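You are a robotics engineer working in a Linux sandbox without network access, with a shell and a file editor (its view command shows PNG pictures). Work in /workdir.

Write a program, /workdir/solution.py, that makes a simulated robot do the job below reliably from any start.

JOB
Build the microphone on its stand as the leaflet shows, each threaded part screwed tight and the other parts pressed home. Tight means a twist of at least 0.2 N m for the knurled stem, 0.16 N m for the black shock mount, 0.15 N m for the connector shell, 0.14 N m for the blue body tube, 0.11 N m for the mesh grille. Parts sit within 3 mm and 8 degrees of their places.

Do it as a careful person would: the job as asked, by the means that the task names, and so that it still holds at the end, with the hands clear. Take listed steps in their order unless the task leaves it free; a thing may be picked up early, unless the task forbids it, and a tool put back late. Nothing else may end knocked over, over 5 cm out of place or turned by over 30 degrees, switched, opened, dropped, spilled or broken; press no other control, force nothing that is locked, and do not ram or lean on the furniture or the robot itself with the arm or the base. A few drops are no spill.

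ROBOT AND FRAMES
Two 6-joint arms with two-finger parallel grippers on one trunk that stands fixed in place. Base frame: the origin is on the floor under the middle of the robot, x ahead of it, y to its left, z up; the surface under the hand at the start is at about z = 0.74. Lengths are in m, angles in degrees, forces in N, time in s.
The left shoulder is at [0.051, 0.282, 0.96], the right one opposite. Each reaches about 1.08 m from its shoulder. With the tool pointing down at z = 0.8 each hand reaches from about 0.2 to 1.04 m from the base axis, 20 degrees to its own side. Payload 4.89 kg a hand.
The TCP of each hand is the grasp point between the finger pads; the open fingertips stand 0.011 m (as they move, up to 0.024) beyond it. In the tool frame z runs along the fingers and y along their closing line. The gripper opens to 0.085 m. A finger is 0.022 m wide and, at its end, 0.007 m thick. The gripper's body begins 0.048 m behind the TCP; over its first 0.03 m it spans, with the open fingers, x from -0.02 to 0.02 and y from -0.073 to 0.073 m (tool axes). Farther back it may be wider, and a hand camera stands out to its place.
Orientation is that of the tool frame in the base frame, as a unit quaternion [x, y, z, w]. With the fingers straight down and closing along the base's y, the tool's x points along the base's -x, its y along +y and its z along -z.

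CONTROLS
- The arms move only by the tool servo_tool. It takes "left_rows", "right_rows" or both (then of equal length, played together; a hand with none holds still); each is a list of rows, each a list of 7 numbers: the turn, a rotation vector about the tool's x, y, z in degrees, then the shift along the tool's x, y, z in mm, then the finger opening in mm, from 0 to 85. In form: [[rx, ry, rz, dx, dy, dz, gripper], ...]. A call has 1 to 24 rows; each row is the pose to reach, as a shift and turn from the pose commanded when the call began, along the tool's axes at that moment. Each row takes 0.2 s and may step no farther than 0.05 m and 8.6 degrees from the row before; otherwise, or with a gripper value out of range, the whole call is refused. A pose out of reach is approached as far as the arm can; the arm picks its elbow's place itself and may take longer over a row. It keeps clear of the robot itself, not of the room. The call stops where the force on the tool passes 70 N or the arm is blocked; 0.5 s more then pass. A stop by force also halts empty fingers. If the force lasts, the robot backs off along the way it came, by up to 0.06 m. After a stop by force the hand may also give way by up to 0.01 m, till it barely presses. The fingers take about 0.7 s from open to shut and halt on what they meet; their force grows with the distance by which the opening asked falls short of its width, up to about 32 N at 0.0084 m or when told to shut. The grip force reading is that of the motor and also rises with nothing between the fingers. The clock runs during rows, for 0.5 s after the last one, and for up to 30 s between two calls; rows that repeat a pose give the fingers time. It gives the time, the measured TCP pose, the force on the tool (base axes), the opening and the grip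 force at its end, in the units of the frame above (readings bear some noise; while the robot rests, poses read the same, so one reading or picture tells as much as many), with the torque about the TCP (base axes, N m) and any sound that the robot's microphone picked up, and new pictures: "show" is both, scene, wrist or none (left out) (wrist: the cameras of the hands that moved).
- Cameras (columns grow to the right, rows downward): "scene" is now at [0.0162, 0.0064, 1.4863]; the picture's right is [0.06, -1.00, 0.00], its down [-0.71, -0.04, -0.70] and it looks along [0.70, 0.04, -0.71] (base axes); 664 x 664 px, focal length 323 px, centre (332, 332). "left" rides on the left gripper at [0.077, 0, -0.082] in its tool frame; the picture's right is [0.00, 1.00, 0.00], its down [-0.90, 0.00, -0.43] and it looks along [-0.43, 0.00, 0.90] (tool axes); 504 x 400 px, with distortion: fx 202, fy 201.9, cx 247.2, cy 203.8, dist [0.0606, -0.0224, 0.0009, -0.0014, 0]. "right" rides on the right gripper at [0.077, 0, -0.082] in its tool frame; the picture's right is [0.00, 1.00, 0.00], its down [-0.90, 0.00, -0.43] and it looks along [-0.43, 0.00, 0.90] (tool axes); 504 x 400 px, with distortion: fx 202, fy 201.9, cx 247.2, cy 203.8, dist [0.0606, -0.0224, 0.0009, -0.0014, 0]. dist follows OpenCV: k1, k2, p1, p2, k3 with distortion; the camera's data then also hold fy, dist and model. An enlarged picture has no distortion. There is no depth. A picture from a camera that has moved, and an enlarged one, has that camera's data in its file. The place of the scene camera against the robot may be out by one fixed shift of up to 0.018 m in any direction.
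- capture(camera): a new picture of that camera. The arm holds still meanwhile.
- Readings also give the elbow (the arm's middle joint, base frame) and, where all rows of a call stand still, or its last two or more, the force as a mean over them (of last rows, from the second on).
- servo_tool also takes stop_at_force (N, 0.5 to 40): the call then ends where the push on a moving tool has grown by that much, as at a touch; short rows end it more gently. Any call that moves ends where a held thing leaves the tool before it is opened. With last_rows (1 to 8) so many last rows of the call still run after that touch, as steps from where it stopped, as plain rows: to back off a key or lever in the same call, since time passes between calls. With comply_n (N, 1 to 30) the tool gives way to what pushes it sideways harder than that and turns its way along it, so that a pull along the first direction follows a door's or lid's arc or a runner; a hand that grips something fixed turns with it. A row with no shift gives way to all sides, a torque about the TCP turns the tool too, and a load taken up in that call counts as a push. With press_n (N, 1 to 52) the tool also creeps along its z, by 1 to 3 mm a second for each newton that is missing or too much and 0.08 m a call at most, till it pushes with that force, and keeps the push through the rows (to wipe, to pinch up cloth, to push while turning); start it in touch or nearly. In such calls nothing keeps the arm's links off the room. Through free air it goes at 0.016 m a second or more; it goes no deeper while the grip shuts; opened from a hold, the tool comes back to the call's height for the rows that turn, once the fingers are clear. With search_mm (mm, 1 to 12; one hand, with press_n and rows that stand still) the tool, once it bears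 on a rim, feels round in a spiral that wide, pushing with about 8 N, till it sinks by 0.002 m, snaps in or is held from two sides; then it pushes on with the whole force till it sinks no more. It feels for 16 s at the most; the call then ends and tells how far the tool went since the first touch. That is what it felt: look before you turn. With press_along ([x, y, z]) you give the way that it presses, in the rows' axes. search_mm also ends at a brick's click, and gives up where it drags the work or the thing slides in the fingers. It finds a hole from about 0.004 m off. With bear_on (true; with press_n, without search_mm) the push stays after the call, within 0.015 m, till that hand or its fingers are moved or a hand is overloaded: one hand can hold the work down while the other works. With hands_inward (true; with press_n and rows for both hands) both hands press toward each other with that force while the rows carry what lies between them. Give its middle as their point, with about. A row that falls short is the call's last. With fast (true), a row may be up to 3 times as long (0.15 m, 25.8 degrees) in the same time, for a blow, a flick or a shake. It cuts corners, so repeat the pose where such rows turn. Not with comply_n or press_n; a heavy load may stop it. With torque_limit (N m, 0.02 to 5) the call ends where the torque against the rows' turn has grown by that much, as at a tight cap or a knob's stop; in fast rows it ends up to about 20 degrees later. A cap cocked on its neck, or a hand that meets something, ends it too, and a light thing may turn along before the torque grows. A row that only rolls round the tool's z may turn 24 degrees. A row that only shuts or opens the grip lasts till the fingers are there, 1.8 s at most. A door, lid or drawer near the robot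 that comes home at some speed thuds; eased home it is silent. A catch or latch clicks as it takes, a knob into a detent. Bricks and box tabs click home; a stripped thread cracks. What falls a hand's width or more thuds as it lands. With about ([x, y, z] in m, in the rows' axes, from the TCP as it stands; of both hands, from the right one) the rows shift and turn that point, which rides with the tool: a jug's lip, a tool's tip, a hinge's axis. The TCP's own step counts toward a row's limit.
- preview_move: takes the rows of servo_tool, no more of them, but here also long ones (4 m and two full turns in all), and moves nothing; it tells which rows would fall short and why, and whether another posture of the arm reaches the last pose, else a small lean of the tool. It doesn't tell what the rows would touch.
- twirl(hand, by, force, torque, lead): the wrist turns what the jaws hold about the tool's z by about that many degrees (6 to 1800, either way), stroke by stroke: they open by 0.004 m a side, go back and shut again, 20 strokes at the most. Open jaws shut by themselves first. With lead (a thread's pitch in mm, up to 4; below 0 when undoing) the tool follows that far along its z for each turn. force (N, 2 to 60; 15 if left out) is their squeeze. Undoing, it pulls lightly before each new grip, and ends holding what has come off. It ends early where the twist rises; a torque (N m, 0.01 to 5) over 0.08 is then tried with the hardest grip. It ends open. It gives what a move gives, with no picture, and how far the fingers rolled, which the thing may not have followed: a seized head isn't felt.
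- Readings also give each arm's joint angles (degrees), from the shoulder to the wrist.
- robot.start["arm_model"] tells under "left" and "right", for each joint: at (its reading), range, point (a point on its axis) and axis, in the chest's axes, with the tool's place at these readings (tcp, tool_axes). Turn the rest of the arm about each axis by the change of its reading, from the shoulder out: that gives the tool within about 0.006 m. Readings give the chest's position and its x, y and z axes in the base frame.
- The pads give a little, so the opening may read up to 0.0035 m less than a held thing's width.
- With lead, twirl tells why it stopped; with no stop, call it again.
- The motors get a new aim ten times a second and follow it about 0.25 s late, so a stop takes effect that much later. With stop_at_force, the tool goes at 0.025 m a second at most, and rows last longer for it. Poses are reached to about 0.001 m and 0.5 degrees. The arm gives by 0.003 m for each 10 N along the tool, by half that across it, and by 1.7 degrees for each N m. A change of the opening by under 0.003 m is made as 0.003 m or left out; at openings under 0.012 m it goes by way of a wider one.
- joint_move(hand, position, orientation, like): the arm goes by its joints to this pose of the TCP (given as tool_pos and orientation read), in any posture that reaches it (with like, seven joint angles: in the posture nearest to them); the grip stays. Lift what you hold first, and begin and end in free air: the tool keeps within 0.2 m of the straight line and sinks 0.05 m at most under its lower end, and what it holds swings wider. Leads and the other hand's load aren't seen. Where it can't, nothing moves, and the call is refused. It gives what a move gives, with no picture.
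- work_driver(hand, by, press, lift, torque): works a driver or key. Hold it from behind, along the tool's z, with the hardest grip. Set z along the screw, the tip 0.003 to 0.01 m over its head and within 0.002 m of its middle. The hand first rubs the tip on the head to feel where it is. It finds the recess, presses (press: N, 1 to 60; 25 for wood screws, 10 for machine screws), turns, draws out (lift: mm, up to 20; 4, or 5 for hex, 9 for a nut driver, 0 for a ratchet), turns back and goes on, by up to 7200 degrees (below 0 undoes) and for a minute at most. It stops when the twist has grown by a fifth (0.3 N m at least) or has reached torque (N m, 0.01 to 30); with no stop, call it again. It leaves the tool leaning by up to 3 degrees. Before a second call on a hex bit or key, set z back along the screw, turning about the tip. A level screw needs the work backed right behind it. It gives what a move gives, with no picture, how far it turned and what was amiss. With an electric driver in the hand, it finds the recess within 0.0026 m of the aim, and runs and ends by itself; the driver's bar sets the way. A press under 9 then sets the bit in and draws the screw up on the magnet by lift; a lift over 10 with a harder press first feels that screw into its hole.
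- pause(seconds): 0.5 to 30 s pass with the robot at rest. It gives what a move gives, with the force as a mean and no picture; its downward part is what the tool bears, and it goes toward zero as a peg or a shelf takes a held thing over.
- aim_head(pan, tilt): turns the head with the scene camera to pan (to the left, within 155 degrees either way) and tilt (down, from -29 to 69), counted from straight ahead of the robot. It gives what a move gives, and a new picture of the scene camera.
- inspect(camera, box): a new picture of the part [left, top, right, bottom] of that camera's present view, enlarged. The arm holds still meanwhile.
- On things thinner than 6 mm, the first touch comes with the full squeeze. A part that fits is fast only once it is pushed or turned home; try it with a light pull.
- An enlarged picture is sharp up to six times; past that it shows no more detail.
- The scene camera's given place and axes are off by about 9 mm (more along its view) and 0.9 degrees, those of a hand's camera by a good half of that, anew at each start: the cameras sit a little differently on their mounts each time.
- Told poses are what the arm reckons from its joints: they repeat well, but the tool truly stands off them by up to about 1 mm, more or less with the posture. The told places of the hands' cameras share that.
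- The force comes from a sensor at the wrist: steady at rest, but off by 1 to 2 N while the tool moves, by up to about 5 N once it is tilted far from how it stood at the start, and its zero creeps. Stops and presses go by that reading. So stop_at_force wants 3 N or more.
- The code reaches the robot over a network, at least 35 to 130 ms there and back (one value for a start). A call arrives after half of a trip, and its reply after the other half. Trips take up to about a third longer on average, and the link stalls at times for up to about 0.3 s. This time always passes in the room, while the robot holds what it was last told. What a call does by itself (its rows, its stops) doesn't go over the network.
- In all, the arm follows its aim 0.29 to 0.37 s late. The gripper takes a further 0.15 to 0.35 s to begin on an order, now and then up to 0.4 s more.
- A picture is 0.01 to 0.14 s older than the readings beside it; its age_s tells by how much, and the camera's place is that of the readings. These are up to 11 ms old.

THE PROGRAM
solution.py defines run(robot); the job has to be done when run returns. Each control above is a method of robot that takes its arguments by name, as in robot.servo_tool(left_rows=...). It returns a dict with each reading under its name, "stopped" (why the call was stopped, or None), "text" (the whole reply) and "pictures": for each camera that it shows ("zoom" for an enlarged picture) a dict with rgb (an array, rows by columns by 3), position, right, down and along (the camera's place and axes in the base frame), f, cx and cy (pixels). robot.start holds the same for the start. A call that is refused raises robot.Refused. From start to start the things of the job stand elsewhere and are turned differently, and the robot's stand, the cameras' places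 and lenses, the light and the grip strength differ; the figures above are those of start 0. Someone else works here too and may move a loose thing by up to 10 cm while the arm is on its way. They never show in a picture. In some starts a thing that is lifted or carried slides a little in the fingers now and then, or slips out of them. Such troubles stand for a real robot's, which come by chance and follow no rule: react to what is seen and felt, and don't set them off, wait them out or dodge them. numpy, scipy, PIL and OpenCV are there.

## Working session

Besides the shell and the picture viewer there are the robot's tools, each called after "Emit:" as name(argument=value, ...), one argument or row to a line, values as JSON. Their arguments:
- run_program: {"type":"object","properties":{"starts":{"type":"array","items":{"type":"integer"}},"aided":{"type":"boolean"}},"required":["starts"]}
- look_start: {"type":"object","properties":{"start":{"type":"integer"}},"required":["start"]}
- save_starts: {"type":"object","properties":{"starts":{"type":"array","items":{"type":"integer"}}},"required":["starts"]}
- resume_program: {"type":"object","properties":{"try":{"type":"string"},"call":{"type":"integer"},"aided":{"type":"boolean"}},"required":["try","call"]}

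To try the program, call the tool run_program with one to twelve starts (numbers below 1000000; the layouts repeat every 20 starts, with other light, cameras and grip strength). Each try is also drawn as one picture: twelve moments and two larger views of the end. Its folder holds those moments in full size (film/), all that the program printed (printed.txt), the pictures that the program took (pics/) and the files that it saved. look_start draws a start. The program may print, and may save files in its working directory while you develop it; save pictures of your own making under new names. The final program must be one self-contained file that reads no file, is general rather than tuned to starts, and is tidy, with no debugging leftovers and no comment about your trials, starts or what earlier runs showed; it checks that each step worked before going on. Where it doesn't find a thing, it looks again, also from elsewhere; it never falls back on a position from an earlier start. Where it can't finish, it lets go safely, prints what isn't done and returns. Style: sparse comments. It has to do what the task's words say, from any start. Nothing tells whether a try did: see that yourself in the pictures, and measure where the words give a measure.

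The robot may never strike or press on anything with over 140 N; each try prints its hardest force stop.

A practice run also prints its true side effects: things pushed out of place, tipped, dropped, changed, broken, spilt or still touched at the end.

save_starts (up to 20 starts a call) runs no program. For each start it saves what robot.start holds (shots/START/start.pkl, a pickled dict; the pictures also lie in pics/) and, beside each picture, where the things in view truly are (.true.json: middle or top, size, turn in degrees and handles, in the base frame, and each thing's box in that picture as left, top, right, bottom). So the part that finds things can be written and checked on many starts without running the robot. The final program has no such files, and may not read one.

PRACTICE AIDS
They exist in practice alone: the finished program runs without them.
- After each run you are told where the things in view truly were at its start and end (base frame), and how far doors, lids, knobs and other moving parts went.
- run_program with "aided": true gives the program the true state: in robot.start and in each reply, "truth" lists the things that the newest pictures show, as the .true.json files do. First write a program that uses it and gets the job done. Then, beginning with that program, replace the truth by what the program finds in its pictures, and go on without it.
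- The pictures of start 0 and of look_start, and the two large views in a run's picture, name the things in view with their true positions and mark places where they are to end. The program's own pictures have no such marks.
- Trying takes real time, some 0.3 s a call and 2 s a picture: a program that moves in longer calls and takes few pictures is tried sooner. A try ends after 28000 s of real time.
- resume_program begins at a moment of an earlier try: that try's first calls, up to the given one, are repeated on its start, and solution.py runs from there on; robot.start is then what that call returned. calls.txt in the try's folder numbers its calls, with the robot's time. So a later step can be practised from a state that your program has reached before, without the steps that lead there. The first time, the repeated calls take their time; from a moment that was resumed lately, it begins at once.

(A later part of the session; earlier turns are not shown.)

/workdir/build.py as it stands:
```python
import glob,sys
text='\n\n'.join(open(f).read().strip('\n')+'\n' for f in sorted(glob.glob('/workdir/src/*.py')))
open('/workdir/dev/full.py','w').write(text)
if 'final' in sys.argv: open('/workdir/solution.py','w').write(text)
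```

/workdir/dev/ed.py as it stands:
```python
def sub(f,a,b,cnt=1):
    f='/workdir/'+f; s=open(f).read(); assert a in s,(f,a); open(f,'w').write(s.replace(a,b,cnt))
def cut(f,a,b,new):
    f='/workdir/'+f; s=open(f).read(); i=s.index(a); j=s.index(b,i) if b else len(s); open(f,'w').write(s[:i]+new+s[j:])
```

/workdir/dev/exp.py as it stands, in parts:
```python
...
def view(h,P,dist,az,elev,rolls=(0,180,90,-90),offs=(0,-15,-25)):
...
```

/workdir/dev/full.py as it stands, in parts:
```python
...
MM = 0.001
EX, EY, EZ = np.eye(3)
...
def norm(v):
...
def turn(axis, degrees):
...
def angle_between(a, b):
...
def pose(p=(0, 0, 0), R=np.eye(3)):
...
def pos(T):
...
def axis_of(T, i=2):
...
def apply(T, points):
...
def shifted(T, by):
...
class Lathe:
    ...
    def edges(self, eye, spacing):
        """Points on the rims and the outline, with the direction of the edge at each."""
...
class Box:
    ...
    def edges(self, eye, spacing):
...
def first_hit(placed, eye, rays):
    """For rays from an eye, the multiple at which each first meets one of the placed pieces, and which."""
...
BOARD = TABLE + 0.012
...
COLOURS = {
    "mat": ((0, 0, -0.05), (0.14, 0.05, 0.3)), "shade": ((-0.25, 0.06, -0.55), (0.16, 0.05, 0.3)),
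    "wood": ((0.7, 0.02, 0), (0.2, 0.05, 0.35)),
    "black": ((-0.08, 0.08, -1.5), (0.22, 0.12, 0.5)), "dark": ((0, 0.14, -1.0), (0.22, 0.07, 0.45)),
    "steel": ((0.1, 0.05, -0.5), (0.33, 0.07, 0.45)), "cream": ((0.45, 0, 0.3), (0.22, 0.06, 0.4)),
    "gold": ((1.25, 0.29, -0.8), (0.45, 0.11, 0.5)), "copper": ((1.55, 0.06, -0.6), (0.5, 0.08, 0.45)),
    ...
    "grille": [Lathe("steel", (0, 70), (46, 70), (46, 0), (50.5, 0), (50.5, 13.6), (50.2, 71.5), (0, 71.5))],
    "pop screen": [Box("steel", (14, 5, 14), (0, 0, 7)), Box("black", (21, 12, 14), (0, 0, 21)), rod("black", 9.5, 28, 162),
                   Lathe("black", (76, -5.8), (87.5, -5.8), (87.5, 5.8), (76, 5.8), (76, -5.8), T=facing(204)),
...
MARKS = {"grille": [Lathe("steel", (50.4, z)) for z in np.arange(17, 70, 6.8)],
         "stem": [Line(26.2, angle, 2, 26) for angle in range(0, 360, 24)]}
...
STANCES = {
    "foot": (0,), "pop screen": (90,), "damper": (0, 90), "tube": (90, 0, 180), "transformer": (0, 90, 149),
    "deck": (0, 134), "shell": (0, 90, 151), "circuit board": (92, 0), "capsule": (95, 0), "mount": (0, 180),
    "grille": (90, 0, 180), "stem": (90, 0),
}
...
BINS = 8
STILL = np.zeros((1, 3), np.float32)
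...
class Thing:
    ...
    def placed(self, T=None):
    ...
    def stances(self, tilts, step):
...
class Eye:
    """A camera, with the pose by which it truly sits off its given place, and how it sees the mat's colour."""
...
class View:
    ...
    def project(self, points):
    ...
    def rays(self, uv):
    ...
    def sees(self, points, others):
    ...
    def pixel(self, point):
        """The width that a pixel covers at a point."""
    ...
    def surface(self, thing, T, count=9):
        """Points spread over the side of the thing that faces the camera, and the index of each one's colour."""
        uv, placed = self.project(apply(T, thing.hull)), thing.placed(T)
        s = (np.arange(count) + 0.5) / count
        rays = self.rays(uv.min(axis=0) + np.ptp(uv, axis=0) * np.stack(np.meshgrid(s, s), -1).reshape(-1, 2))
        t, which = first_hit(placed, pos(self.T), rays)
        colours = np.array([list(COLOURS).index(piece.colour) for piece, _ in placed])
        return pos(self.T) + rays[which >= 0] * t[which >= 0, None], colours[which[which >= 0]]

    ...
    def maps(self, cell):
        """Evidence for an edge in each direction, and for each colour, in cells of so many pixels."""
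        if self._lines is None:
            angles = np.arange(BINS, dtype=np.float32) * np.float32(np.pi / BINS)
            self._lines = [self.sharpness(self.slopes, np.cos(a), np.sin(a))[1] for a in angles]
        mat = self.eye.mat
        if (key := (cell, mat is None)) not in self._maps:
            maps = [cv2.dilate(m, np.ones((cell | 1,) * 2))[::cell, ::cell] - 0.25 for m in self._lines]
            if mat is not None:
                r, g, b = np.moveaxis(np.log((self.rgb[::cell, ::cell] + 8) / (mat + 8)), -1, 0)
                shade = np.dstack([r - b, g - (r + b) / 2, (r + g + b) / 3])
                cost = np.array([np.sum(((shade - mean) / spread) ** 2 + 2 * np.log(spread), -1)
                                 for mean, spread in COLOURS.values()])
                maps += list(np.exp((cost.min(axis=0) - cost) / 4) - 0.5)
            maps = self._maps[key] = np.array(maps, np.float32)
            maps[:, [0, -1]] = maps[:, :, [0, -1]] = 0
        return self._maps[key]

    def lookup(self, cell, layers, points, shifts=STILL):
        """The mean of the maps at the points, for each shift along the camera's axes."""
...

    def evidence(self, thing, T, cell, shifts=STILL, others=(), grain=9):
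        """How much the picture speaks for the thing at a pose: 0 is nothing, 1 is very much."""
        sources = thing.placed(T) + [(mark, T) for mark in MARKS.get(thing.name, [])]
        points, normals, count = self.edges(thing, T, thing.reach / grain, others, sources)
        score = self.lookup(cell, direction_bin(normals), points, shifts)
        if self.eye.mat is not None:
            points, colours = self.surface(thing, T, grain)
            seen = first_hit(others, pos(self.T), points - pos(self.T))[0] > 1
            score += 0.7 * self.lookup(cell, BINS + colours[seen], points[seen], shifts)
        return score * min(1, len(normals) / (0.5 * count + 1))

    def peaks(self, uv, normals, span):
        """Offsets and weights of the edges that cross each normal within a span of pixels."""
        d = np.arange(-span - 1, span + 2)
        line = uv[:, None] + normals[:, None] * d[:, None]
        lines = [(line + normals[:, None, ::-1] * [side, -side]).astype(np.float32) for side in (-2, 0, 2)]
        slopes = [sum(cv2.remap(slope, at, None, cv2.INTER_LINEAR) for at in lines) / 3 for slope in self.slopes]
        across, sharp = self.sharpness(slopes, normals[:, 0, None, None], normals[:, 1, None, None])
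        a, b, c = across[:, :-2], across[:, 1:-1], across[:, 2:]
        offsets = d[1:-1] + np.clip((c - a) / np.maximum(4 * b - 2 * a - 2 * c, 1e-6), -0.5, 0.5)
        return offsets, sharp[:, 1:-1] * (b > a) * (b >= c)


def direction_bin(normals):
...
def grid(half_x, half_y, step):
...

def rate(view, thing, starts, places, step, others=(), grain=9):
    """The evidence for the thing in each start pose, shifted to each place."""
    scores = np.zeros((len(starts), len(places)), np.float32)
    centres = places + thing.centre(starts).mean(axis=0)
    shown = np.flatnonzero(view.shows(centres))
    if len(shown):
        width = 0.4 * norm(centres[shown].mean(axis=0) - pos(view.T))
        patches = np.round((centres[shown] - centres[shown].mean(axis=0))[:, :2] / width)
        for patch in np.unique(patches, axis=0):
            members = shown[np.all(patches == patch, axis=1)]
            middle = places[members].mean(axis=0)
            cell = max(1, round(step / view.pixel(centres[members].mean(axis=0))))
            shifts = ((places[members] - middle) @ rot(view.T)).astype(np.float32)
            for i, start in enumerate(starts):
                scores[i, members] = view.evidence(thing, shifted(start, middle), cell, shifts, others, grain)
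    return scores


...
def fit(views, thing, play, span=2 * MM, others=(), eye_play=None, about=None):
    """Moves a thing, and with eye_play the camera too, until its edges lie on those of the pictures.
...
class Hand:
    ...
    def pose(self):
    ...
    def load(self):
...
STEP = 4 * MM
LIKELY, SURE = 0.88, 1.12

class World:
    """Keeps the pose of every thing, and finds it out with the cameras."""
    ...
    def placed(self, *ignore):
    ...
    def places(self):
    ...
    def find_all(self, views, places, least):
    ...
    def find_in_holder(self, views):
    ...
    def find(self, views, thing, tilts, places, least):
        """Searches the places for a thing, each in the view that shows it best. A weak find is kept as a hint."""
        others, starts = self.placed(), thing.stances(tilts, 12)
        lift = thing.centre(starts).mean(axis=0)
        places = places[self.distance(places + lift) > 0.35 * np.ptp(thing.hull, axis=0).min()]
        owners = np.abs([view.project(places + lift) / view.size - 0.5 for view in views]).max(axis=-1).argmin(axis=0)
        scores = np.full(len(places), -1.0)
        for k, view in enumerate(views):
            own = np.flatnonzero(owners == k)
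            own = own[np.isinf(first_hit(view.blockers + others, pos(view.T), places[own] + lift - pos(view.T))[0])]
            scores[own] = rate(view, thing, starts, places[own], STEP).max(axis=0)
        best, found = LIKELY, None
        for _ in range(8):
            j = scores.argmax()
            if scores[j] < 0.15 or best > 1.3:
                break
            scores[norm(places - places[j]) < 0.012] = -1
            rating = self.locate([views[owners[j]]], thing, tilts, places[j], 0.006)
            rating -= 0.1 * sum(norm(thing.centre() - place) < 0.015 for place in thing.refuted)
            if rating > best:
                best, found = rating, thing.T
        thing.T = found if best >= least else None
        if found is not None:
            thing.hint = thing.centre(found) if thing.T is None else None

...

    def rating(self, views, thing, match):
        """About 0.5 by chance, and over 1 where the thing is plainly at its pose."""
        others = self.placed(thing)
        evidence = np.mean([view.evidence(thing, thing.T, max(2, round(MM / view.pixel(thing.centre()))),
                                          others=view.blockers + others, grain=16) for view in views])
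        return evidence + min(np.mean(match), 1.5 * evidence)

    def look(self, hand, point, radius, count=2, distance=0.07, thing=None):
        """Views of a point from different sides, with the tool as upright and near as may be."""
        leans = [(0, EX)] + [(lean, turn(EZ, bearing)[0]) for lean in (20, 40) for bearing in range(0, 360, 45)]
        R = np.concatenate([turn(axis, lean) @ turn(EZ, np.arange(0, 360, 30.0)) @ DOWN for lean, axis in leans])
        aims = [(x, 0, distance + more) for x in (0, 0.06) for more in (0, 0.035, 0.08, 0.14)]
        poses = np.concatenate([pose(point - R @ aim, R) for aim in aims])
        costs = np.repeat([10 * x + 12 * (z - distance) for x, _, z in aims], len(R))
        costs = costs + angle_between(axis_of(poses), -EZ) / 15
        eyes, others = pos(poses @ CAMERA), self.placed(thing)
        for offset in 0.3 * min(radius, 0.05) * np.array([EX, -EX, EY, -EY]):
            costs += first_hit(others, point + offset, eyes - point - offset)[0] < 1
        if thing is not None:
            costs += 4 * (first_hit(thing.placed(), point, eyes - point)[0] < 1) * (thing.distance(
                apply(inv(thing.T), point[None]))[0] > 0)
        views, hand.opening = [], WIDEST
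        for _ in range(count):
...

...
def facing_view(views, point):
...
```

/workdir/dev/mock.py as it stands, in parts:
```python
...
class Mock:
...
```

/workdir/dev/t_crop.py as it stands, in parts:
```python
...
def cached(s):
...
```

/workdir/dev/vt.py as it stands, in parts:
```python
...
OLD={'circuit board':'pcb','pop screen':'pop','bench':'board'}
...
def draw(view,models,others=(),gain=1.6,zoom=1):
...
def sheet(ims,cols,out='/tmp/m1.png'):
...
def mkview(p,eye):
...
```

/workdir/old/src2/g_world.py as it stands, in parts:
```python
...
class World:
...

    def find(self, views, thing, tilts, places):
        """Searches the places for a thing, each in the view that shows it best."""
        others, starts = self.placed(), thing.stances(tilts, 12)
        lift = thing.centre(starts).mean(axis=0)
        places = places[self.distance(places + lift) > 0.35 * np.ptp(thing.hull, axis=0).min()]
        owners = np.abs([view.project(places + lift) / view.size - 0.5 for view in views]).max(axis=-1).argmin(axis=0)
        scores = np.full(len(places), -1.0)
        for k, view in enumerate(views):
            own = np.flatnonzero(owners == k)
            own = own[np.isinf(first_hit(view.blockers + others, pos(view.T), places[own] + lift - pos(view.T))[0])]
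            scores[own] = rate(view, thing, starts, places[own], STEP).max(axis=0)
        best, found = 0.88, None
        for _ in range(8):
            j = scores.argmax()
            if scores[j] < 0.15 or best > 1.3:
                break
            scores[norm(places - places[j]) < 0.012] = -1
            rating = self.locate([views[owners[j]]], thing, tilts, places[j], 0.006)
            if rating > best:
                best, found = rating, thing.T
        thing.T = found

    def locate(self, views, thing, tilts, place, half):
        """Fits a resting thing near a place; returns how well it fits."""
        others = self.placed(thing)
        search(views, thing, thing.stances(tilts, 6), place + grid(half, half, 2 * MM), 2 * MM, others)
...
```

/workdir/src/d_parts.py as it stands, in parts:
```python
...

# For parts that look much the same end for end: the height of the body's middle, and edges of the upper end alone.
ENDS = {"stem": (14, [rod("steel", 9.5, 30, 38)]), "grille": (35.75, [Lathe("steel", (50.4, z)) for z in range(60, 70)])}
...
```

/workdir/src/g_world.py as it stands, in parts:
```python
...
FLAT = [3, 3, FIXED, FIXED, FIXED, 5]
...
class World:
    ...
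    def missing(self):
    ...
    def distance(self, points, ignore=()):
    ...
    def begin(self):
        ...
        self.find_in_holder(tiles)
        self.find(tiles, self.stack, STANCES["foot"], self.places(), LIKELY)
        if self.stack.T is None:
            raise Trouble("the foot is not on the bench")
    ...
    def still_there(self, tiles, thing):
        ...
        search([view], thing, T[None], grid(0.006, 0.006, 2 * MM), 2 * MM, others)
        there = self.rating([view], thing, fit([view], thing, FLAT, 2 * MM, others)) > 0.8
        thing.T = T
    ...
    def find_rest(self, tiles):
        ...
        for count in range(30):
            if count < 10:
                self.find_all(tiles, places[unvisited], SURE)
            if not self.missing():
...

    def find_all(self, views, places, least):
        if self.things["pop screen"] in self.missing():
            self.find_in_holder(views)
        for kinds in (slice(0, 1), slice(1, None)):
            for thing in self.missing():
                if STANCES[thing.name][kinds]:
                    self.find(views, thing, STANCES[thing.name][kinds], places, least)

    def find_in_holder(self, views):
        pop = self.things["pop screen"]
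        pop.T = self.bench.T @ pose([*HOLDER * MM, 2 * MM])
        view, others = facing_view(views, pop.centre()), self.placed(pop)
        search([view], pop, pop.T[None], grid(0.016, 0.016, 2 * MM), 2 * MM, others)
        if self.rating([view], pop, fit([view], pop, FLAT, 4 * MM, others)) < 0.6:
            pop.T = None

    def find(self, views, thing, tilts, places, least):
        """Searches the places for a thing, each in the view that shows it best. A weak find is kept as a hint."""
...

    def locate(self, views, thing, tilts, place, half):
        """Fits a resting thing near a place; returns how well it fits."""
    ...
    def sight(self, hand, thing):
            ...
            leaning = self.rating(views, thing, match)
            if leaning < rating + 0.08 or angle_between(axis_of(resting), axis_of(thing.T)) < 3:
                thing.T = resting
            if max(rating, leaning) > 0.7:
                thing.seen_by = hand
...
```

View /workdir/start0/pics/000_scene.png

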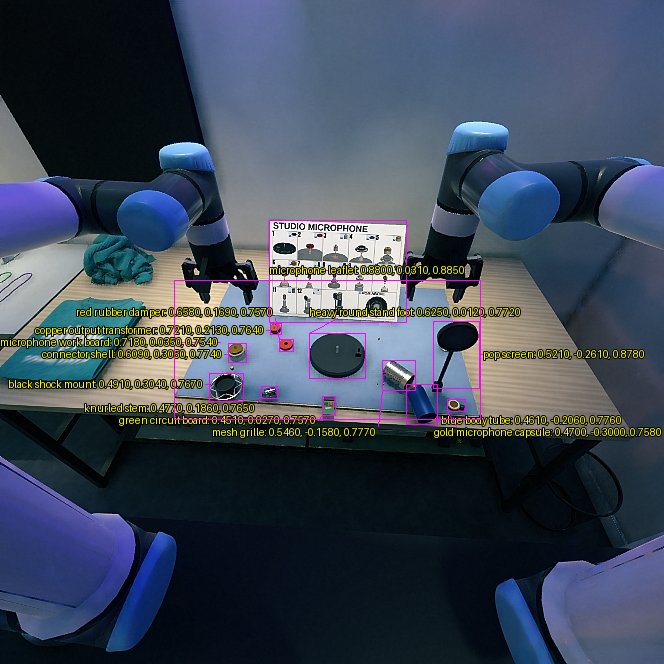

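```bash
cd /workdir; cp -r src old/src3; cat > /tmp/e1.py <<'EOF'
import sys; sys.path.insert(0,'/workdir/dev')
from ed import *
f='src/e_vision.py'
sub(f,'''            maps = [cv2.dilate(m, np.ones((cell | 1,) * 2))[::cell, ::cell] - 0.25 for m in self._lines]
''','''            maps = [cv2.dilate(m, np.ones((cell | 1,) * 2))[::cell, ::cell] - 0.25 for m in self._lines]
            maps.append(np.mean(maps, axis=0))
''')
sub(f,'''"""Evidence for an edge in each direction, and for each colour, in cells of so many pixels."""''','''"""Evidence for an edge in each direction, in any, and for each colour, in cells of so many pixels."""''')
sub(f,'''colours = np.array([list(COLOURS).index(piece.colour) for piece, _ in placed])''','''colours = np.array([BINS + 1 + list(COLOURS).index(piece.colour) for piece, _ in placed])''')
sub(f,"and the index of each one's colour.","and the map of each one's colour.")
cut(f,'    def evidence(self','    def peaks(self','''    def halo(self, thing, T, cell):
        """Points that the picture shows just outside the thing's outline."""
        uv, ways = self.project(apply(T, thing.hull)), turn(EZ, np.arange(0, 360, 15.0))[:, :2, 0]
        outline, px = uv[(uv @ ways.T).argmax(axis=0)], self.pixel(thing.centre(T))
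        uv = [outline + s * (np.roll(outline, -1, axis=0) - outline) + ways * (cell + margin * MM / px)
              for s, margin in ((0, 2), (0.5, 2), (0.25, 5), (0.75, 5), (0, 8), (0.5, 8))]
        return pos(self.T) + self.rays(np.vstack(uv)) * px * self.f

    def evidence(self, thing, T, cell, shifts=STILL, others=(), grain=9, loose=False):
        """How much the picture speaks for the thing at a pose. A loose thing should have plain ground round it."""
        sources = thing.placed(T) + [(mark, T) for mark in MARKS.get(thing.name, [])]
        points, normals, count = self.edges(thing, T, thing.reach / grain, others, sources)
        share, eye = min(1, len(normals) / (0.5 * count + 1)), pos(self.T)
        score = share * self.lookup(cell, direction_bin(normals), points, shifts)
        if self.eye.mat is not None:
            points, colours = self.surface(thing, T, grain)
            seen = first_hit(others, eye, points - eye)[0] > 1
            score += share * (1.5 if loose else 0.7) * self.lookup(cell, colours[seen], points[seen], shifts)
            if loose:
                halo = self.halo(thing, T, cell)
                halo = halo[np.isinf(first_hit(others, eye, halo - eye)[0])]
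                score -= 2.5 * self.lookup(cell, np.full(len(halo), BINS), halo, shifts) + 1
                score -= 0.8 * self.lookup(cell, np.resize(colours, len(halo)), halo, shifts)
        return score

''')
sub(f,"def rate(view, thing, starts, places, step, others=(), grain=9):","def rate(view, thing, starts, places, step, others=(), grain=9, loose=False):")
sub(f,"scores[i, members] = view.evidence(thing, shifted(start, middle), cell, shifts, others, grain)","scores[i, members] = view.evidence(thing, shifted(start, middle), cell, shifts, others, grain, loose)")
sub(f,"    scores = np.zeros((len(starts), len(places)), np.float32)\n    centres","    scores = np.full((len(starts), len(places)), -2.0 * loose, np.float32)\n    centres")
f='src/g_world.py'
cut(f,'    def rating(self','    def look(self','''    def rating(self, views, thing, match):
        """Under 0.4 by chance, and about 1 or more where a loose thing is plainly at its pose."""
        others, centre = self.placed(thing), thing.centre()
        return np.mean(match) + np.mean([view.evidence(thing, thing.T, max(2, round(MM / view.pixel(centre))), STILL,
                                                       view.blockers + others, 16, loose=True) for view in views])

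''')
sub(f,"scores[own] = rate(view, thing, starts, places[own], STEP).max(axis=0)","scores[own] = rate(view, thing, starts, places[own], STEP, loose=True).max(axis=0)")
sub(f,"scores = np.full(len(places), -1.0)","scores = np.full(len(places), -2.0)")
sub(f,"if scores[j] < 0.15 or best > 1.3:","if scores[j] < -0.6 or best > 1.2:")
sub(f,"scores[norm(places - places[j]) < 0.012] = -1","scores[norm(places - places[j]) < 0.012] = -2")
sub(f,"LIKELY, SURE = 0.88, 1.12","LIKELY, SURE = 0.35, 0.7")
EOF
python /tmp/e1.py; python build.py
cat > dev/t_all.py <<'EOF'
from t_crop import *
from mock import Mock
import full
log=[]
_loc=World.locate
def loc(w,views,th,tilts,place,half):
    r=_loc(w,views,th,tilts,place,half); log.append((th.name,r,th.centre(),tilts[0]==STANCES[th.name][0])); return r
World.locate=loc
_rate=full.rate
def rt(view,thing,starts,places,step,*a,**k):
    s=_rate(view,thing,starts,places,step,*a,**k)
    if k.get('loose') and len(places) and T.get(thing.name) and abs(angle_between(axis_of(starts[0]),EZ)-STANCES[thing.name][0])<1:
        ok=norm((places-T[thing.name]['centre'])[:,:2])<.008
        if ok.any(): co[thing.name]=max(co.get(thing.name,-9),s[:,ok].max())
    return s
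full.rate=rt
for s in map(int,sys.argv[1:]):
    V,T,b,f,pop=cached(s); W=World(Mock(s%20)); W.bench.T=b.T; t0=time.time(); log.clear(); co={}
    W.find_in_holder(V[1:]); pr=W.rating([facing_view(V[1:],pop.centre())],pop,[0]) if 0 else 0
    W.find(V[1:],W.stack,(0,),W.places(),LIKELY)
    W.find_all(V[1:],W.places(),SURE); out=[]
    for n,th in W.things.items():
        if not T.get(n): out.append(n[:4]+'?'); continue
        mine=[(r,norm((c-T[n]['centre'])[:2])<.012,k) for m,r,c,k in log if m==n]
        good=[(r,i) for i,(r,ok,k) in enumerate(mine) if ok and k]; bad=max([r for r,ok,k in mine if not ok],default=-1)
        state='' if th.T is not None and norm((th.centre()-T[n]['centre'])[:2])<.03 else 'WRONG' if th.T is not None else 'miss' if th.hint is None else 'hint' if norm((th.hint-T[n]['centre'])[:2])<.02 else 'badhint'
        if n=='pop screen': out.append('pop'+state); continue
        out.append('%s %s%s c%.1f%s'%(n[:4],'%.2f#%d'%max(good) if good else '-','/%.2f'%bad if bad>-1 else '',co.get(n,-9),' '+state.upper() if state else ''))
    print(s,' | '.join(out),'%.0fs'%(time.time()-t0),flush=True)
EOF
cd dev; export OMP_NUM_THREADS=1; (python t_all.py 100 102 107 201 203 204 205 > /tmp/a1.txt 2>&1 &  python t_all.py 206 208 209 211 214 217 > /tmp/a2.txt 2>&1; wait); cat /tmp/a1.txt /tmp/a2.txt
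```

```text
100 foot 1.43#0 c0.7 | pop | damp 2.16#0 c0.9 | tube 1.29#0 c0.1 | tran 1.72#0 c0.5 | deck -/0.80 c-9.0 WRONG | shel 1.37#0 c0.6 | circ 1.74#0 c0.5 | caps 1.53#0 c0.3 | moun 1.10#4/0.09 c0.4 | gril 0.73#0/-0.07 c-0.3 | stem 0.97#0/0.10 c-0.1 33s
102 foot 1.38#0 c0.6 | pop | damp 2.16#0 c0.6 | tube 1.81#0 c0.5 | tran 1.58#0 c0.6 | deck 1.43#0 c0.4 | shel 1.36#0 c0.3 | circ 0.78#0/0.02 c-0.1 | caps -/-0.25 c-9.0 MISS | moun 1.15#5/0.17 c0.4 | gril -/-0.15 c-0.8 MISS | stem 0.86#3/0.16 c-0.1 32s
107 foot 1.27#0 c0.7 | pop | damp 1.78#0 c0.7 | tube 1.37#0 c0.3 | tran 1.71#0 c0.7 | deck 1.56#0 c0.7 | shel 1.40#0 c0.4 | circ 1.06#0/0.43 c0.2 | caps 1.26#0 c0.0 | moun 0.94#2/-0.08 c0.2 | gril 0.62#0/0.10 c-0.2 HINT | stem 0.43#6/-0.11 c-0.3 HINT 31s
201 foot 1.62#0 c0.9 | pop | damp 2.00#0 c0.7 | tube -/0.03 c-9.0 MISS | tran 1.86#0 c0.8 | deck 1.52#0 c0.5 | shel 1.53#0 c0.7 | circ 1.38#0 c0.7 | caps 1.70#0 c0.7 | moun 1.17#1/0.34 c0.4 | gril -/0.34 c-0.6 MISS | stem 0.80#5/0.14 c-0.3 32s
203 foot 1.03#0/0.21 c0.1 | pop | damp 2.00#0 c0.6 | tube 1.13#7/0.39 c0.1 | tran 1.48#0 c0.3 | deck 1.39#0 c0.2 | shel 1.18#0/0.07 c0.2 | circ 0.53#1/0.16 c0.1 HINT | caps 1.15#0/0.07 c0.2 | moun 1.09#5/0.24 c0.3 | gril -/-0.07 c-0.9 MISS | stem 0.67#0/0.06 c-0.2 HINT 37s
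204 foot 1.14#1/0.08 c0.3 | pop | damp 2.07#0 c0.9 | tube 1.35#0 c0.3 | tran 1.53#0 c0.5 | deck 1.34#0 c0.1 | shel 1.36#0 c0.2 | circ 1.26#0 c0.3 | caps 1.72#0 c0.6 | moun 0.92#0/0.32 c0.4 | gril 0.48#0/0.13 c-0.2 HINT | stem 0.44#6/0.11 c-0.1 HINT 30s
205 foot 1.73#0 c0.8 | pop | damp 1.84#0 c0.8 | tube 1.53#0 c0.5 | tran 1.73#0 c0.6 | deck 1.54#0 c0.3 | shel 1.73#0 c0.8 | circ -/0.13 c-9.0 MISS | caps 1.63#0 c0.4 | moun 1.08#5/0.31 c0.4 | gril 1.16#0/0.29 c-0.0 | stem 0.90#0/0.10 c-0.0 34s
206 foot 1.44#0 c0.5 | pop | damp 1.90#0 c0.7 | tube 1.24#0 c0.1 | tran 1.73#0 c0.4 | deck 1.45#0 c0.5 | shel 1.48#0 c0.3 | circ 1.35#0 c0.0 | caps 1.50#0 c0.6 | moun 1.06#1/0.20 c0.4 | gril 0.93#0/0.36 c-0.1 | stem 0.78#1/0.33 c-0.3 31s
208 foot 1.54#0 c0.8 | pop | damp 2.16#0 c0.9 | tube 1.41#0 c0.6 | tran 1.78#0 c0.8 | deck 1.55#0 c0.8 | shel 1.52#0 c0.5 | circ 1.72#0 c0.7 | caps 1.33#0 c0.2 | moun 0.93#1/0.03 c0.2 | gril 0.84#0/0.25 c-0.2 | stem 0.52#0/0.04 c-0.2 HINT 29s
209 foot 1.57#0 c0.7 | pop | damp 2.26#0 c1.1 | tube 1.89#0 c-0.2 | tran 1.86#0 c0.8 | deck 1.05#0/-0.15 c0.1 | shel 1.45#0 c0.2 | circ 1.35#0 c0.4 | caps 1.45#0 c0.4 | moun 1.05#1/0.04 c0.4 | gril 1.20#0 c0.2 | stem 0.59#2/-0.04 c-0.3 HINT 26s
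211 foot 1.34#0 c0.6 | pop | damp 2.12#0 c1.0 | tube 1.44#0 c0.5 | tran 1.68#0 c0.5 | deck 1.25#0 c0.5 | shel 1.52#0 c0.3 | circ 1.41#0 c0.4 | caps 1.09#0/-0.07 c0.3 | moun 0.98#0/-0.07 c0.2 | gril 0.62#0/-0.07 c-0.3 HINT | stem 0.34#1/0.07 c-0.2 MISS 31s
214 foot 1.49#0 c0.6 | pop | damp 1.87#0 c0.7 | tube 1.90#0 c0.7 | tran 1.88#0 c0.7 | deck 1.53#0 c0.5 | shel 1.61#0 c0.6 | circ 1.44#0 c0.2 | caps 1.52#0 c0.4 | moun 1.00#1/0.01 c0.4 | gril 1.13#0/0.61 c0.2 | stem 0.62#3/-0.20 c0.2 HINT 31s
217 foot 1.54#0 c0.6 | pop | damp 2.17#0 c1.1 | tube 1.78#0 c0.9 | tran 1.85#0 c0.9 | deck 1.57#0 c0.6 | shel 1.55#0 c0.6 | circ 1.65#0 c0.7 | caps 1.58#0 c0.7 | moun 0.75#0/-0.23 c0.1 | gril 1.04#0/0.49 c0.2 | stem 0.81#0/0.16 c0.1 27s
```

```bash
cd /workdir; cat > /tmp/e2.py <<'EOF'
import sys; sys.path.insert(0,'/workdir/dev')
from ed import *
f='src/g_world.py'
cut(f,'    def find_all(self','    def find_in_holder','''    def find_all(self, views, places, least):
        """Plain finds count at once, weaker ones where nothing else lies, and the weakest are kept as hints."""
        if self.things["pop screen"] in self.missing():
            self.find_in_holder(views)
        for kinds in (slice(0, 1), slice(1, None)):
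            finds = [(*self.find(views, thing, STANCES[thing.name][kinds], places), thing)
                     for thing in self.missing() if STANCES[thing.name][kinds]]
            for rating, T, thing in sorted(finds, key=lambda find: -find[0]):
                if thing.T is None and T is not None and self.has_room(thing, thing.centre(T)):
                    thing.T, thing.hint = (T, None) if rating >= least else (None, thing.centre(T))

    def has_room(self, thing, centres):
        return self.distance(centres) > 0.35 * np.ptp(thing.hull, axis=0).min()

''')
cut(f,'    def find(self','    def locate(','''    def find(self, views, thing, tilts, places):
        """Searches the places for a thing, each in the view that shows it best; returns the best rating and pose."""
        others, starts = self.placed(), thing.stances(tilts, 12)
        lift = thing.centre(starts).mean(axis=0)
        places = places[self.has_room(thing, places + lift)]
        owners = np.abs([view.project(places + lift) / view.size - 0.5 for view in views]).max(axis=-1).argmin(axis=0)
        scores = np.full(len(places), -2.0)
        for k, view in enumerate(views):
            own = np.flatnonzero(owners == k)
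            own = own[np.isinf(first_hit(view.blockers + others, pos(view.T), places[own] + lift - pos(view.T))[0])]
            scores[own] = rate(view, thing, starts, places[own], STEP, loose=True).max(axis=0)
        best, found = LIKELY, None
        for _ in range(8):
            j = scores.argmax()
            if scores[j] < -0.6 or best > PLAIN:
                break
            scores[norm(places - places[j]) < 0.012] = -2
            rating = self.locate([views[owners[j]]], thing, tilts, places[j], 0.006)
            rating -= 0.15 * sum(norm(thing.centre() - place) < 0.015 for place in thing.refuted)
            if rating > best:
                best, found = rating, thing.T
        thing.T, thing.hint = (found, None) if best > PLAIN else (None, thing.hint)
        return best, found

''')
sub(f,"LIKELY, SURE = 0.35, 0.7","LIKELY, SURE, PLAIN = 0.3, 0.7, 1.1")
sub(f,'''        self.find(tiles, self.stack, STANCES["foot"], self.places(), LIKELY)
''','''        self.stack.T = self.find(tiles, self.stack, STANCES["foot"], self.places())[1]
''')
sub(f,'''            if count < 10:
                self.find_all''','''            if count < 10 and (count == 0 or all(thing.hint is None for thing in self.missing())):
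                self.find_all''')
EOF
python /tmp/e2.py; python build.py
cat > dev/t_close2.py <<'EOF'
from t_crop import *
from mock import Mock
E=pickle.load(open('/workdir/data/eyes2.pkl','rb'))
for s in map(int,sys.argv[1:]):
    _,_,b,f,pop=cached(s)
    L,T=load(s); eyes={c:Eye() for c in ('left','right')}
    W=World(Mock(s%20)); W.bench.T=b.T
    for c in eyes:
        eyes[c].fix=E[s,c]
        VV=[mkview(p,eyes[c]) for p in L if p['cam']==c]
        px=[]
        for v in VV:
            P=apply(b.T,grid(.35,.2,.01)); u,w=v.project(P[v.sees(P,[])]).astype(int).T; px.append(v.rgb[w,u])
        eyes[c].mat=np.median(np.vstack(px),axis=0)
    for n in list(STANCES)[2:]:
        V=[mkview(p,eyes[p['cam']]) for p in L if p['tag']==OLD.get(n,n)][:2]
        if not V: continue
        c=np.array([*T[n]['centre'][:2],BOARD]); th=W.things[n]
        r=W.locate(V,th,STANCES[n][:1],c,.01); each=[W.rating([v],th,fit([v],th,FLAT,1.5*MM)) for v in V]; th.T=None
        out=[]
        for m in list(STANCES)[2:]:
            if m==n: continue
            th=W.things[m]; q=max(W.locate(V[:1],th,t,c,.016) for t in (STANCES[m][:1],STANCES[m][1:])); th.T=None
            if q>.25: out.append('%s %.2f'%(m[:4],q))
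        print(s,'%-13s'%n,'%.2f'%r,np.array(each),out,flush=True)
EOF
cd dev; export OMP_NUM_THREADS=1; (python t_close2.py 100 102 > /tmp/a1.txt 2>&1 &  python t_close2.py 107 > /tmp/a2.txt 2>&1; wait); cat /tmp/a1.txt /tmp/a2.txt
```

```text
100 damper        1.57 [1.439 1.711] []
100 transformer   0.93 [0.868 1.061] []
100 deck          0.73 [0.623 0.855] []
100 shell         1.04 [0.999 1.087] []
100 circuit board 1.11 [1.203 0.983] []
100 mount         0.80 [0.775 0.852] []
100 stem          0.21 [0.362 0.045] []
102 damper        1.75 [1.625 1.877] []
102 transformer   1.11 [1.045 1.271] []
102 deck          1.06 [0.753 1.387] []
102 shell         1.29 [1.307 1.267] ['caps 0.39']
102 mount         0.98 [1.009 0.969] []
102 grille        0.87 [0.832 0.901] []
102 stem          0.28 [0.312 0.28 ] []
107 tube          1.92 [1.797 2.059] []
107 transformer   1.01 [0.969 1.06 ] []
107 deck          0.99 [0.902 1.072] []
107 shell         1.08 [1.062 1.096] []
107 mount         0.69 [0.761 0.627] []
107 grille        0.94 [0.941 1.013] []
```

```bash
cd /workdir/dev; cat > t_dbg.py <<'EOF'
from t_crop import *
from mock import Mock
E=pickle.load(open('/workdir/data/eyes2.pkl','rb')); ims=[]
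for s in (100,102):
    _,_,b,f,pop=cached(s)
    L,T=load(s); eyes={c:Eye() for c in ('left','right')}
    W=World(Mock(s%20)); W.bench.T=b.T
    for c in eyes:
        eyes[c].fix=E[s,c]
        VV=[mkview(p,eyes[c]) for p in L if p['cam']==c]
        px=[]
        for v in VV:
            P=apply(b.T,grid(.35,.2,.01)); u,w=v.project(P[v.sees(P,[])]).astype(int).T; px.append(v.rgb[w,u])
        eyes[c].mat=np.median(np.vstack(px),axis=0)
    for n in ('stem',):
        V=[mkview(p,eyes[p['cam']]) for p in L if p['tag']==OLD.get(n,n)][:2]
        c=np.array([*T[n]['centre'][:2],BOARD]); th=W.things[n]
        r=W.locate(V,th,STANCES[n][:1],c,.01)
        for v in V:
            m=fit([v],th,[FIXED]*6,MM)[0]; cell=max(2,round(MM/v.pixel(th.centre()))); TT=th.T
            sources = th.placed(TT) + [(mark, TT) for mark in MARKS.get(th.name, [])]
            P,nn,cnt=v.edges(th,TT,th.reach/16,v.blockers,sources); S,col=v.surface(th,TT,16); H=v.halo(th,TT,cell)
            print(s,cell,'m%.2f el%.2f ec%.2f clutter%.2f hc%.2f noise %.2f'%(m,v.lookup(cell,direction_bin(nn),P)[0],v.lookup(cell,col,S)[0],v.lookup(cell,np.full(len(H),BINS),H)[0],v.lookup(cell,np.resize(col,len(H)),H)[0],v.noise))
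            im=draw(v,[th])
            for u in v.project(H): cv2.circle(im,tuple(u.astype(int)),1,(255,0,0),-1)
            ims.append(im)
sheet(ims,2)
EOF
python t_dbg.py
```

```text
100 5 m0.54 el0.45 ec0.10 clutter-0.03 hc-0.18 noise 0.71
100 5 m0.44 el0.43 ec0.00 clutter-0.07 hc-0.02 noise 0.88
102 6 m0.54 el0.56 ec-0.04 clutter-0.04 hc-0.20 noise 0.54
102 6 m0.58 el0.49 ec0.05 clutter0.01 hc-0.16 noise 0.52
```

View /tmp/m1.png

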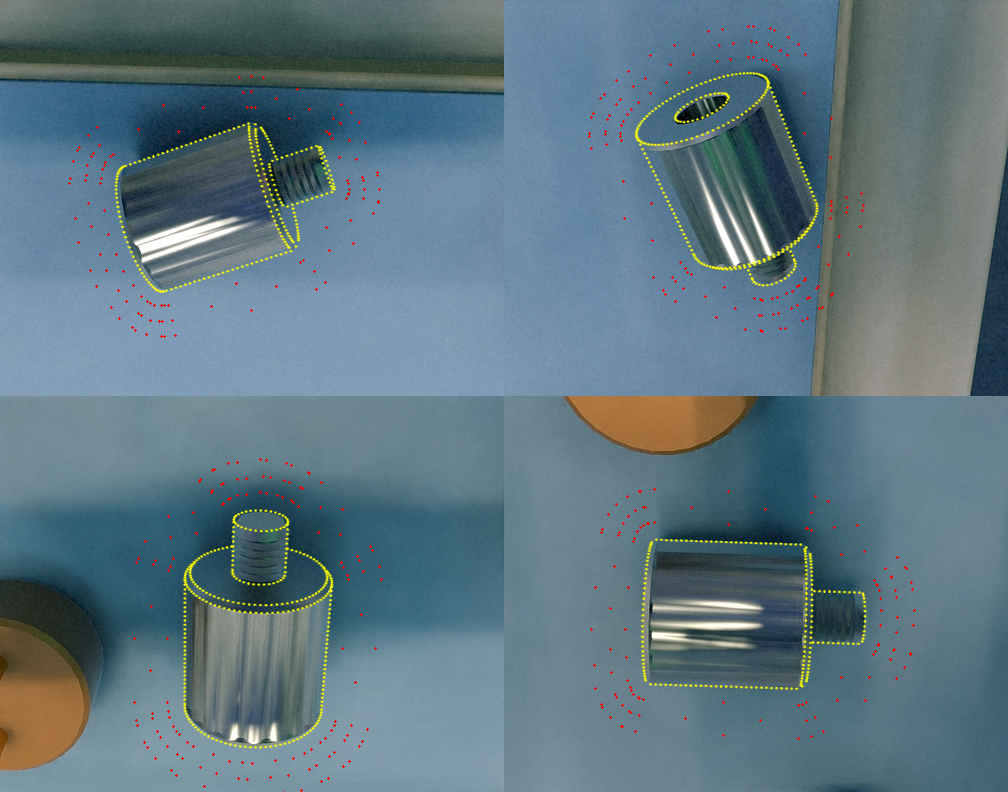

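```bash
cd /workdir; cat > /tmp/e3.py <<'EOF'
import sys; sys.path.insert(0,'/workdir/dev')
from ed import *
f='src/e_vision.py'
sub(f,'''            maps = [cv2.dilate(m, np.ones((cell | 1,) * 2))[::cell, ::cell] - 0.25 for m in self._lines]
            maps.append(np.mean(maps, axis=0))
''','''            maps = np.array([cv2.dilate(m, np.ones((cell | 1,) * 2))[::cell, ::cell] for m in self._lines])
            clutter = maps.mean(axis=0)
            grain = np.percentile(ndimage.uniform_filter(clutter, 5), 30)
            maps = [*(maps - grain - 0.14), clutter - grain]
''')
sub(f,"np.full(len(halo), BINS), halo, shifts) + 1\n","np.full(len(halo), BINS), halo, shifts) + 0.65\n")
EOF
python /tmp/e3.py; python build.py; cd dev; sed -i 's/    W.find(V\[1:\],W.stack,(0,),W.places(),LIKELY)/    W.stack.T=W.find(V[1:],W.stack,(0,),W.places())[1]/' t_all.py
export OMP_NUM_THREADS=1; (python t_close2.py 100 102 107 > /tmp/a1.txt 2>&1 &  python t_all.py 100 107 203 204 211 214 > /tmp/a2.txt 2>&1; wait); cat /tmp/a1.txt /tmp/a2.txt
```

```text
100 damper        1.71 [1.589 1.846] []
100 transformer   1.09 [1.051 1.2  ] []
100 deck          0.80 [0.677 0.945] []
100 shell         1.19 [1.171 1.218] []
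100 circuit board 1.25 [1.353 1.099] []
100 mount         0.75 [0.739 0.795] []
100 stem          0.34 [0.533 0.139] []
102 damper        1.84 [1.747 1.95 ] []
102 transformer   1.29 [1.256 1.418] []
102 deck          1.09 [0.824 1.373] []
102 shell         1.38 [1.397 1.349] ['caps 0.48']
102 mount         0.90 [0.939 0.898] []
102 grille        0.85 [0.863 0.833] []
102 stem          0.46 [0.472 0.479] []
107 tube          1.79 [1.655 1.929] []
107 transformer   1.13 [1.082 1.187] []
107 deck          0.92 [0.829 1.012] []
107 shell         1.25 [1.245 1.258] ['caps 0.41']
107 mount         0.67 [0.741 0.602] []
107 grille        0.82 [0.815 0.899] []
100 foot 1.37#0 c0.9 | pop | damp 2.11#0 c1.1 | tube 1.26#0 c0.4 | tran 1.72#0 c0.7 | deck -/0.76 c-9.0 MISS | shel 1.33#0 c0.7 | circ 1.69#0 c0.7 | caps 1.50#0 c0.6 | moun 1.06#4/0.06 c0.5 | gril 0.70#0/-0.02 c-0.1 | stem 0.93#0/0.07 c0.0 31s
107 foot 1.23#0 c0.9 | pop | damp 1.76#0 c0.9 | tube 1.33#0 c0.5 | tran 1.69#0 c0.9 | deck 1.53#0 c0.8 | shel 1.39#0 c0.7 | circ 1.00#0/0.36 c0.2 | caps 1.20#0 c0.1 | moun 0.92#1/-0.15 c0.5 | gril 0.56#0/0.03 c-0.1 HINT | stem 0.43#2/0.01 c-0.1 HINT 29s
203 foot 1.07#0/0.25 c0.5 | pop | damp 2.03#0 c1.0 | tube 1.17#0 c0.4 | tran 1.53#0 c0.6 | deck 1.43#0 c0.6 | shel 1.23#0 c0.5 | circ 0.57#2/0.20 c0.4 HINT | caps 1.20#0 c0.4 | moun 1.13#0 c0.6 | gril -/-0.02 c-0.5 MISS | stem 0.71#0/0.17 c0.0 33s
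204 foot 1.14#0 c0.6 | pop | damp 2.07#0 c1.1 | tube 1.38#0 c0.5 | tran 1.56#0 c0.7 | deck 1.35#0 c0.4 | shel 1.39#0 c0.4 | circ 1.30#0 c0.5 | caps 1.75#0 c0.8 | moun 0.96#0/0.35 c0.6 | gril 0.52#0/0.17 c0.0 HINT | stem 0.47#7/0.15 c0.1 HINT 25s
211 foot 1.31#0 c0.8 | pop | damp 2.13#0 c1.2 | tube 1.44#0 c0.7 | tran 1.70#0 c0.8 | deck 1.23#0 c0.6 | shel 1.50#0 c0.6 | circ 1.39#0 c0.5 | caps 1.06#0/-0.10 c0.4 | moun 1.00#6/-0.08 c0.5 | gril 0.61#0/-0.08 c-0.1 HINT | stem 0.31#6/0.04 c-0.1 HINT 29s
214 foot 1.42#0 c0.8 | pop | damp 1.80#0 c0.9 | tube 1.84#0 c0.7 | tran 1.84#0 c0.8 | deck 1.47#0 c0.6 | shel 1.54#0 c0.8 | circ 1.38#0 c0.3 | caps 1.46#0 c0.4 | moun 0.96#1/-0.04 c0.5 | gril 1.07#0/0.55 c0.3 | stem 0.58#5/-0.18 c0.3 HINT 27s
```

```bash
cd /workdir; cat > /tmp/e4.py <<'EOF'
import sys; sys.path.insert(0,'/workdir/dev')
from ed import *
f='src/d_parts.py'
sub(f,'''# For parts that look much the same''','''# Parts that mirror their surroundings show less plainly than others, by so much.
FAINT = {"stem": 0.2, "grille": 0.1}

# For parts that look much the same''')
f='src/g_world.py'
cut(f,'    def rating(self','    def look(self','''    def rating(self, views, thing, match):
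        """Under 0.3 by chance, and about 1 or more where a loose thing is plainly at its pose."""
        others, centre = self.placed(thing), thing.centre()
        evidence = [view.evidence(thing, thing.T, max(2, round(MM / view.pixel(centre))), STILL,
                                  view.blockers + others, 16, loose=True) for view in views]
        return np.mean(evidence) + np.mean(match) + FAINT.get(thing.name, 0)

''')
sub(f,"fit([view], thing, FLAT, 2 * MM, others)) > 0.8","fit([view], thing, FLAT, 2 * MM, others)) > LIKELY")
sub(f,"fit([view], pop, FLAT, 4 * MM, others)) < 0.6","fit([view], pop, FLAT, 4 * MM, others)) < LIKELY")
sub(f,"if max(rating, leaning) > 0.7:","if max(rating, leaning) > LIKELY:")
sub(f,"leaning < rating + 0.08","leaning < rating + 0.1")
EOF
python /tmp/e4.py; grep -n "twirl\|torque_limit\|=====" runs/041_start0/log.txt | cut -c1-190 | head -60; grep -n "twirl\|torque_limit\|=====" runs/041_start5/log.txt | cut -c1-190 | head -50
```

```text
15:  78   198 ===== damper cpu 59
26: 127   283 ===== stem cpu 61
72: 271   695  . twirl  ['fingers rolled: 720.0']  z62.8 F [-0.4, -0.1, 0.2] tz 0.0 j6 -69.9 w39.2
73: 272   732  . twirl  ['fingers rolled: 339.0'] the twist at the w z62.3 F [0.0, -0.2, 0.2] tz 0.02 j6 -17.2 w39.2
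74: 275   741  . servo {'torque_limit': 0.27}   z62.7 F [-0.7, -0.5, 0.8] tz 0.2 j6 -85.7 w25.6
75: 276   747  . servo {'torque_limit': 0.27}   z62.7 F [-0.8, -0.2, 0.7] tz 0.22 j6 -101.8 w25.6
76: 277   753  . servo {'torque_limit': 0.27}   z62.6 F [0.2, -0.1, 0.3] tz 0.33 j6 -117.6 w25.6
77: 278   757  . servo {'torque_limit': 0.27}   z62.6 F [-0.8, -0.3, 0.1] tz 0.09 j6 -133.9 w25.6
78: 279   762  . servo {'torque_limit': 0.27}   z62.6 F [-0.3, 0.1, 0.5] tz 0.26 j6 -150.0 w25.6
79: 280   767  . servo {'torque_limit': 0.27}   z62.6 F [-0.2, -0.2, 0.3] tz 0.29 j6 -165.6 w25.9
80: 281   770  . servo {'torque_limit': 0.27}   z62.5 F [1.5, 5.9, -0.1] tz 0.1 j6 -175.5 w25.9
81: 282   772  . servo {'torque_limit': 0.27}   z62.3 F [2.9, 15.4, 1.0] tz 0.06 j6 -175.6 w25.9
82: 283   773  . servo {'torque_limit': 0.27}   z62.4 F [7.7, 20.6, 0.9] tz 0.04 j6 -175.7 w25.9
83: 284   775  . servo {'torque_limit': 0.27}   z62.4 F [6.6, 23.3, 1.8] tz 0.0 j6 -175.7 w26.4
98: 339   894  . twirl  ['fingers rolled: 0.0'] the twist at the w z61.5 F [0.1, -0.2, 0.9] tz 0.02 j6 -9.4 w38.4
99: 342   900  . servo {'torque_limit': 0.27}  stopped in row 13  z61.8 F [1.1, 0.2, 0.4] tz -0.24 j6 -21.0 w25.6
100: 343   901  . servo {'torque_limit': 0.27}  stopped in row 3 ( z61.8 F [0.4, -0.1, 0.6] tz -0.22 j6 -21.9 w25.6
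101: 344   903  . servo {'torque_limit': 0.27}  stopped in row 3 ( z61.7 F [0.5, 0.2, 0.3] tz -0.21 j6 -22.6 w25.6
103: 354   919 ===== mount cpu 213
119: 407  1057  . twirl  ['fingers rolled: 720.0']  z105.5 F [0.1, -0.1, -0.1] tz 0.0 j6 19.6 w67.5
120: 408  1096  . twirl  ['fingers rolled: 398.0'] the twist at the w z105.1 F [0.0, 0.2, 0.3] tz 0.0 j6 41.3 w66.9
121: 411  1104  . servo {'torque_limit': 0.3}  stopped in row 15  z104.8 F [0.1, 0.1, 0.1] tz -0.25 j6 7.4 w54.7
122: 412  1107  . servo {'torque_limit': 0.3}  stopped in row 7 ( z104.8 F [-0.3, 0.0, 0.3] tz -0.23 j6 3.1 w54.7
123: 413  1108  . servo {'torque_limit': 0.3}  stopped in row 4 ( z104.8 F [0.1, 0.0, 0.4] tz 0.04 j6 1.5 w54.7
124: 414  1109  . servo {'torque_limit': 0.3}  stopped in row 3 ( z104.8 F [-0.2, -0.3, 0.7] tz -0.09 j6 1.1 w54.4
126: 424  1126 ===== shell cpu 216
135: 465  1246  . twirl  ['fingers rolled: 720.0']  z113.6 F [-0.3, -0.1, 0.0] tz -0.01 j6 19.9 w70.7
136: 466  1276  . twirl  ['fingers rolled: 295.0'] the twist at the w z113.7 F [-0.5, -0.1, 0.0] tz 0.0 j6 -82.3 w70.7
137: 469  1285  . servo {'torque_limit': 0.6}   z113.9 F [2.1, 3.2, 0.2] tz 0.26 j6 5.2 w46.7
138: 470  1292  . servo {'torque_limit': 0.6}  stopped in row 13  z113.8 F [0.8, 0.8, 0.3] tz 0.01 j6 -6.4 w46.7
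139: 471  1293  . servo {'torque_limit': 0.6}  stopped in row 4 ( z113.8 F [-0.1, -0.1, -0.2] tz -0.12 j6 -7.0 w46.7
140: 472  1294  . servo {'torque_limit': 0.6}  stopped in row 4 ( z113.7 F [0.0, 0.0, 0.0] tz -0.1 j6 -7.6 w46.7
142: 482  1310 ===== transformer cpu 218
166: 588  1476 ===== circuit board cpu 226
5:  63   147 ===== damper cpu 32
17: 113   239 ===== stem cpu 34
32: 180   404  . twirl  ['fingers rolled: 720.0']  z61.1 F [0.9, -0.6, 0.0] tz 0.0 j6 -77.8 w38.9
33: 181   441  . twirl  ['fingers rolled: 348.0'] the twist at the w z60.2 F [0.8, -0.2, -0.4] tz 0.0 j6 -12.4 w39.7
34: 184   448  . servo {'torque_limit': 0.27}  stopped in row 6 ( z60.2 F [1.7, -0.7, -0.5] tz -0.17 j6 -83.1 w25.7
35: 185   449  . servo {'torque_limit': 0.27}  stopped in row 3 ( z60.2 F [0.8, -0.9, -0.5] tz -0.19 j6 -83.7 w25.7
36: 186   451  . servo {'torque_limit': 0.27}  stopped in row 3 ( z60.2 F [0.7, -0.4, -0.2] tz -0.19 j6 -84.2 w25.7
38: 196   468 ===== mount cpu 39
47: 236   574  . twirl  ['fingers rolled: 720.0']  z100.5 F [0.5, -0.6, -0.5] tz -0.01 j6 -153.0 w66.4
48: 237   610  . twirl  ['fingers rolled: 304.0'] the twist at the w z99.9 F [0.3, -1.0, -0.1] tz -0.01 j6 -78.7 w66.4
49: 240   620  . servo {'torque_limit': 0.3}  stopped in row 11  z99.9 F [0.3, -0.8, -0.5] tz -0.03 j6 16.9 w54.8
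50: 241   622  . servo {'torque_limit': 0.3}  stopped in row 8 ( z99.9 F [0.7, -0.5, -1.1] tz -0.28 j6 11.6 w54.8
51: 242   624  . servo {'torque_limit': 0.3}  stopped in row 4 ( z99.9 F [0.4, -0.7, -0.9] tz -0.24 j6 10.4 w54.8
52: 243   625  . servo {'torque_limit': 0.3}  stopped in row 4 ( z99.9 F [0.6, -0.6, -0.9] tz -0.25 j6 9.6 w54.8
54: 253   642 ===== shell cpu 41
63: 294   756  . twirl  ['fingers rolled: 720.0']  z112.9 F [0.9, -0.8, -0.7] tz 0.0 j6 -153.1 w70.7
64: 295   794  . twirl  ['fingers rolled: 304.0'] the twist at the w z113.2 F [0.7, -0.8, -0.5] tz 0.0 j6 -76.7 w70.7
65: 298   803  . servo {'torque_limit': 0.6}   z113.3 F [1.0, -1.1, -0.3] tz 0.27 j6 11.2 w46.4
66: 299   809  . servo {'torque_limit': 0.6}   z113.3 F [0.7, -1.6, -1.3] tz 0.77 j6 -3.7 w46.4
67: 300   815  . servo {'torque_limit': 0.6}   z113.2 F [-0.1, -0.9, -0.3] tz 1.02 j6 -19.4 w47.3
68: 301   819  . servo {'torque_limit': 0.6}   z113.1 F [0.7, -1.0, -0.5] tz 0.6 j6 -36.2 w47.5
69: 302   823  . servo {'torque_limit': 0.6}  stopped in row 13  z113.2 F [0.3, -1.2, -1.0] tz -0.01 j6 -47.3 w46.7
70: 303   824  . servo {'torque_limit': 0.6}  stopped in row 4 ( z113.2 F [0.3, -0.6, -0.6] tz 0.09 j6 -47.4 w46.7
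71: 304   826  . servo {'torque_limit': 0.6}  stopped in row 4 ( z113.2 F [0.2, -0.7, -0.6] tz 0.08 j6 -47.5 w46.7
73: 314   842 ===== transformer cpu 44
98: 539  1362 ===== circuit board cpu 151
```

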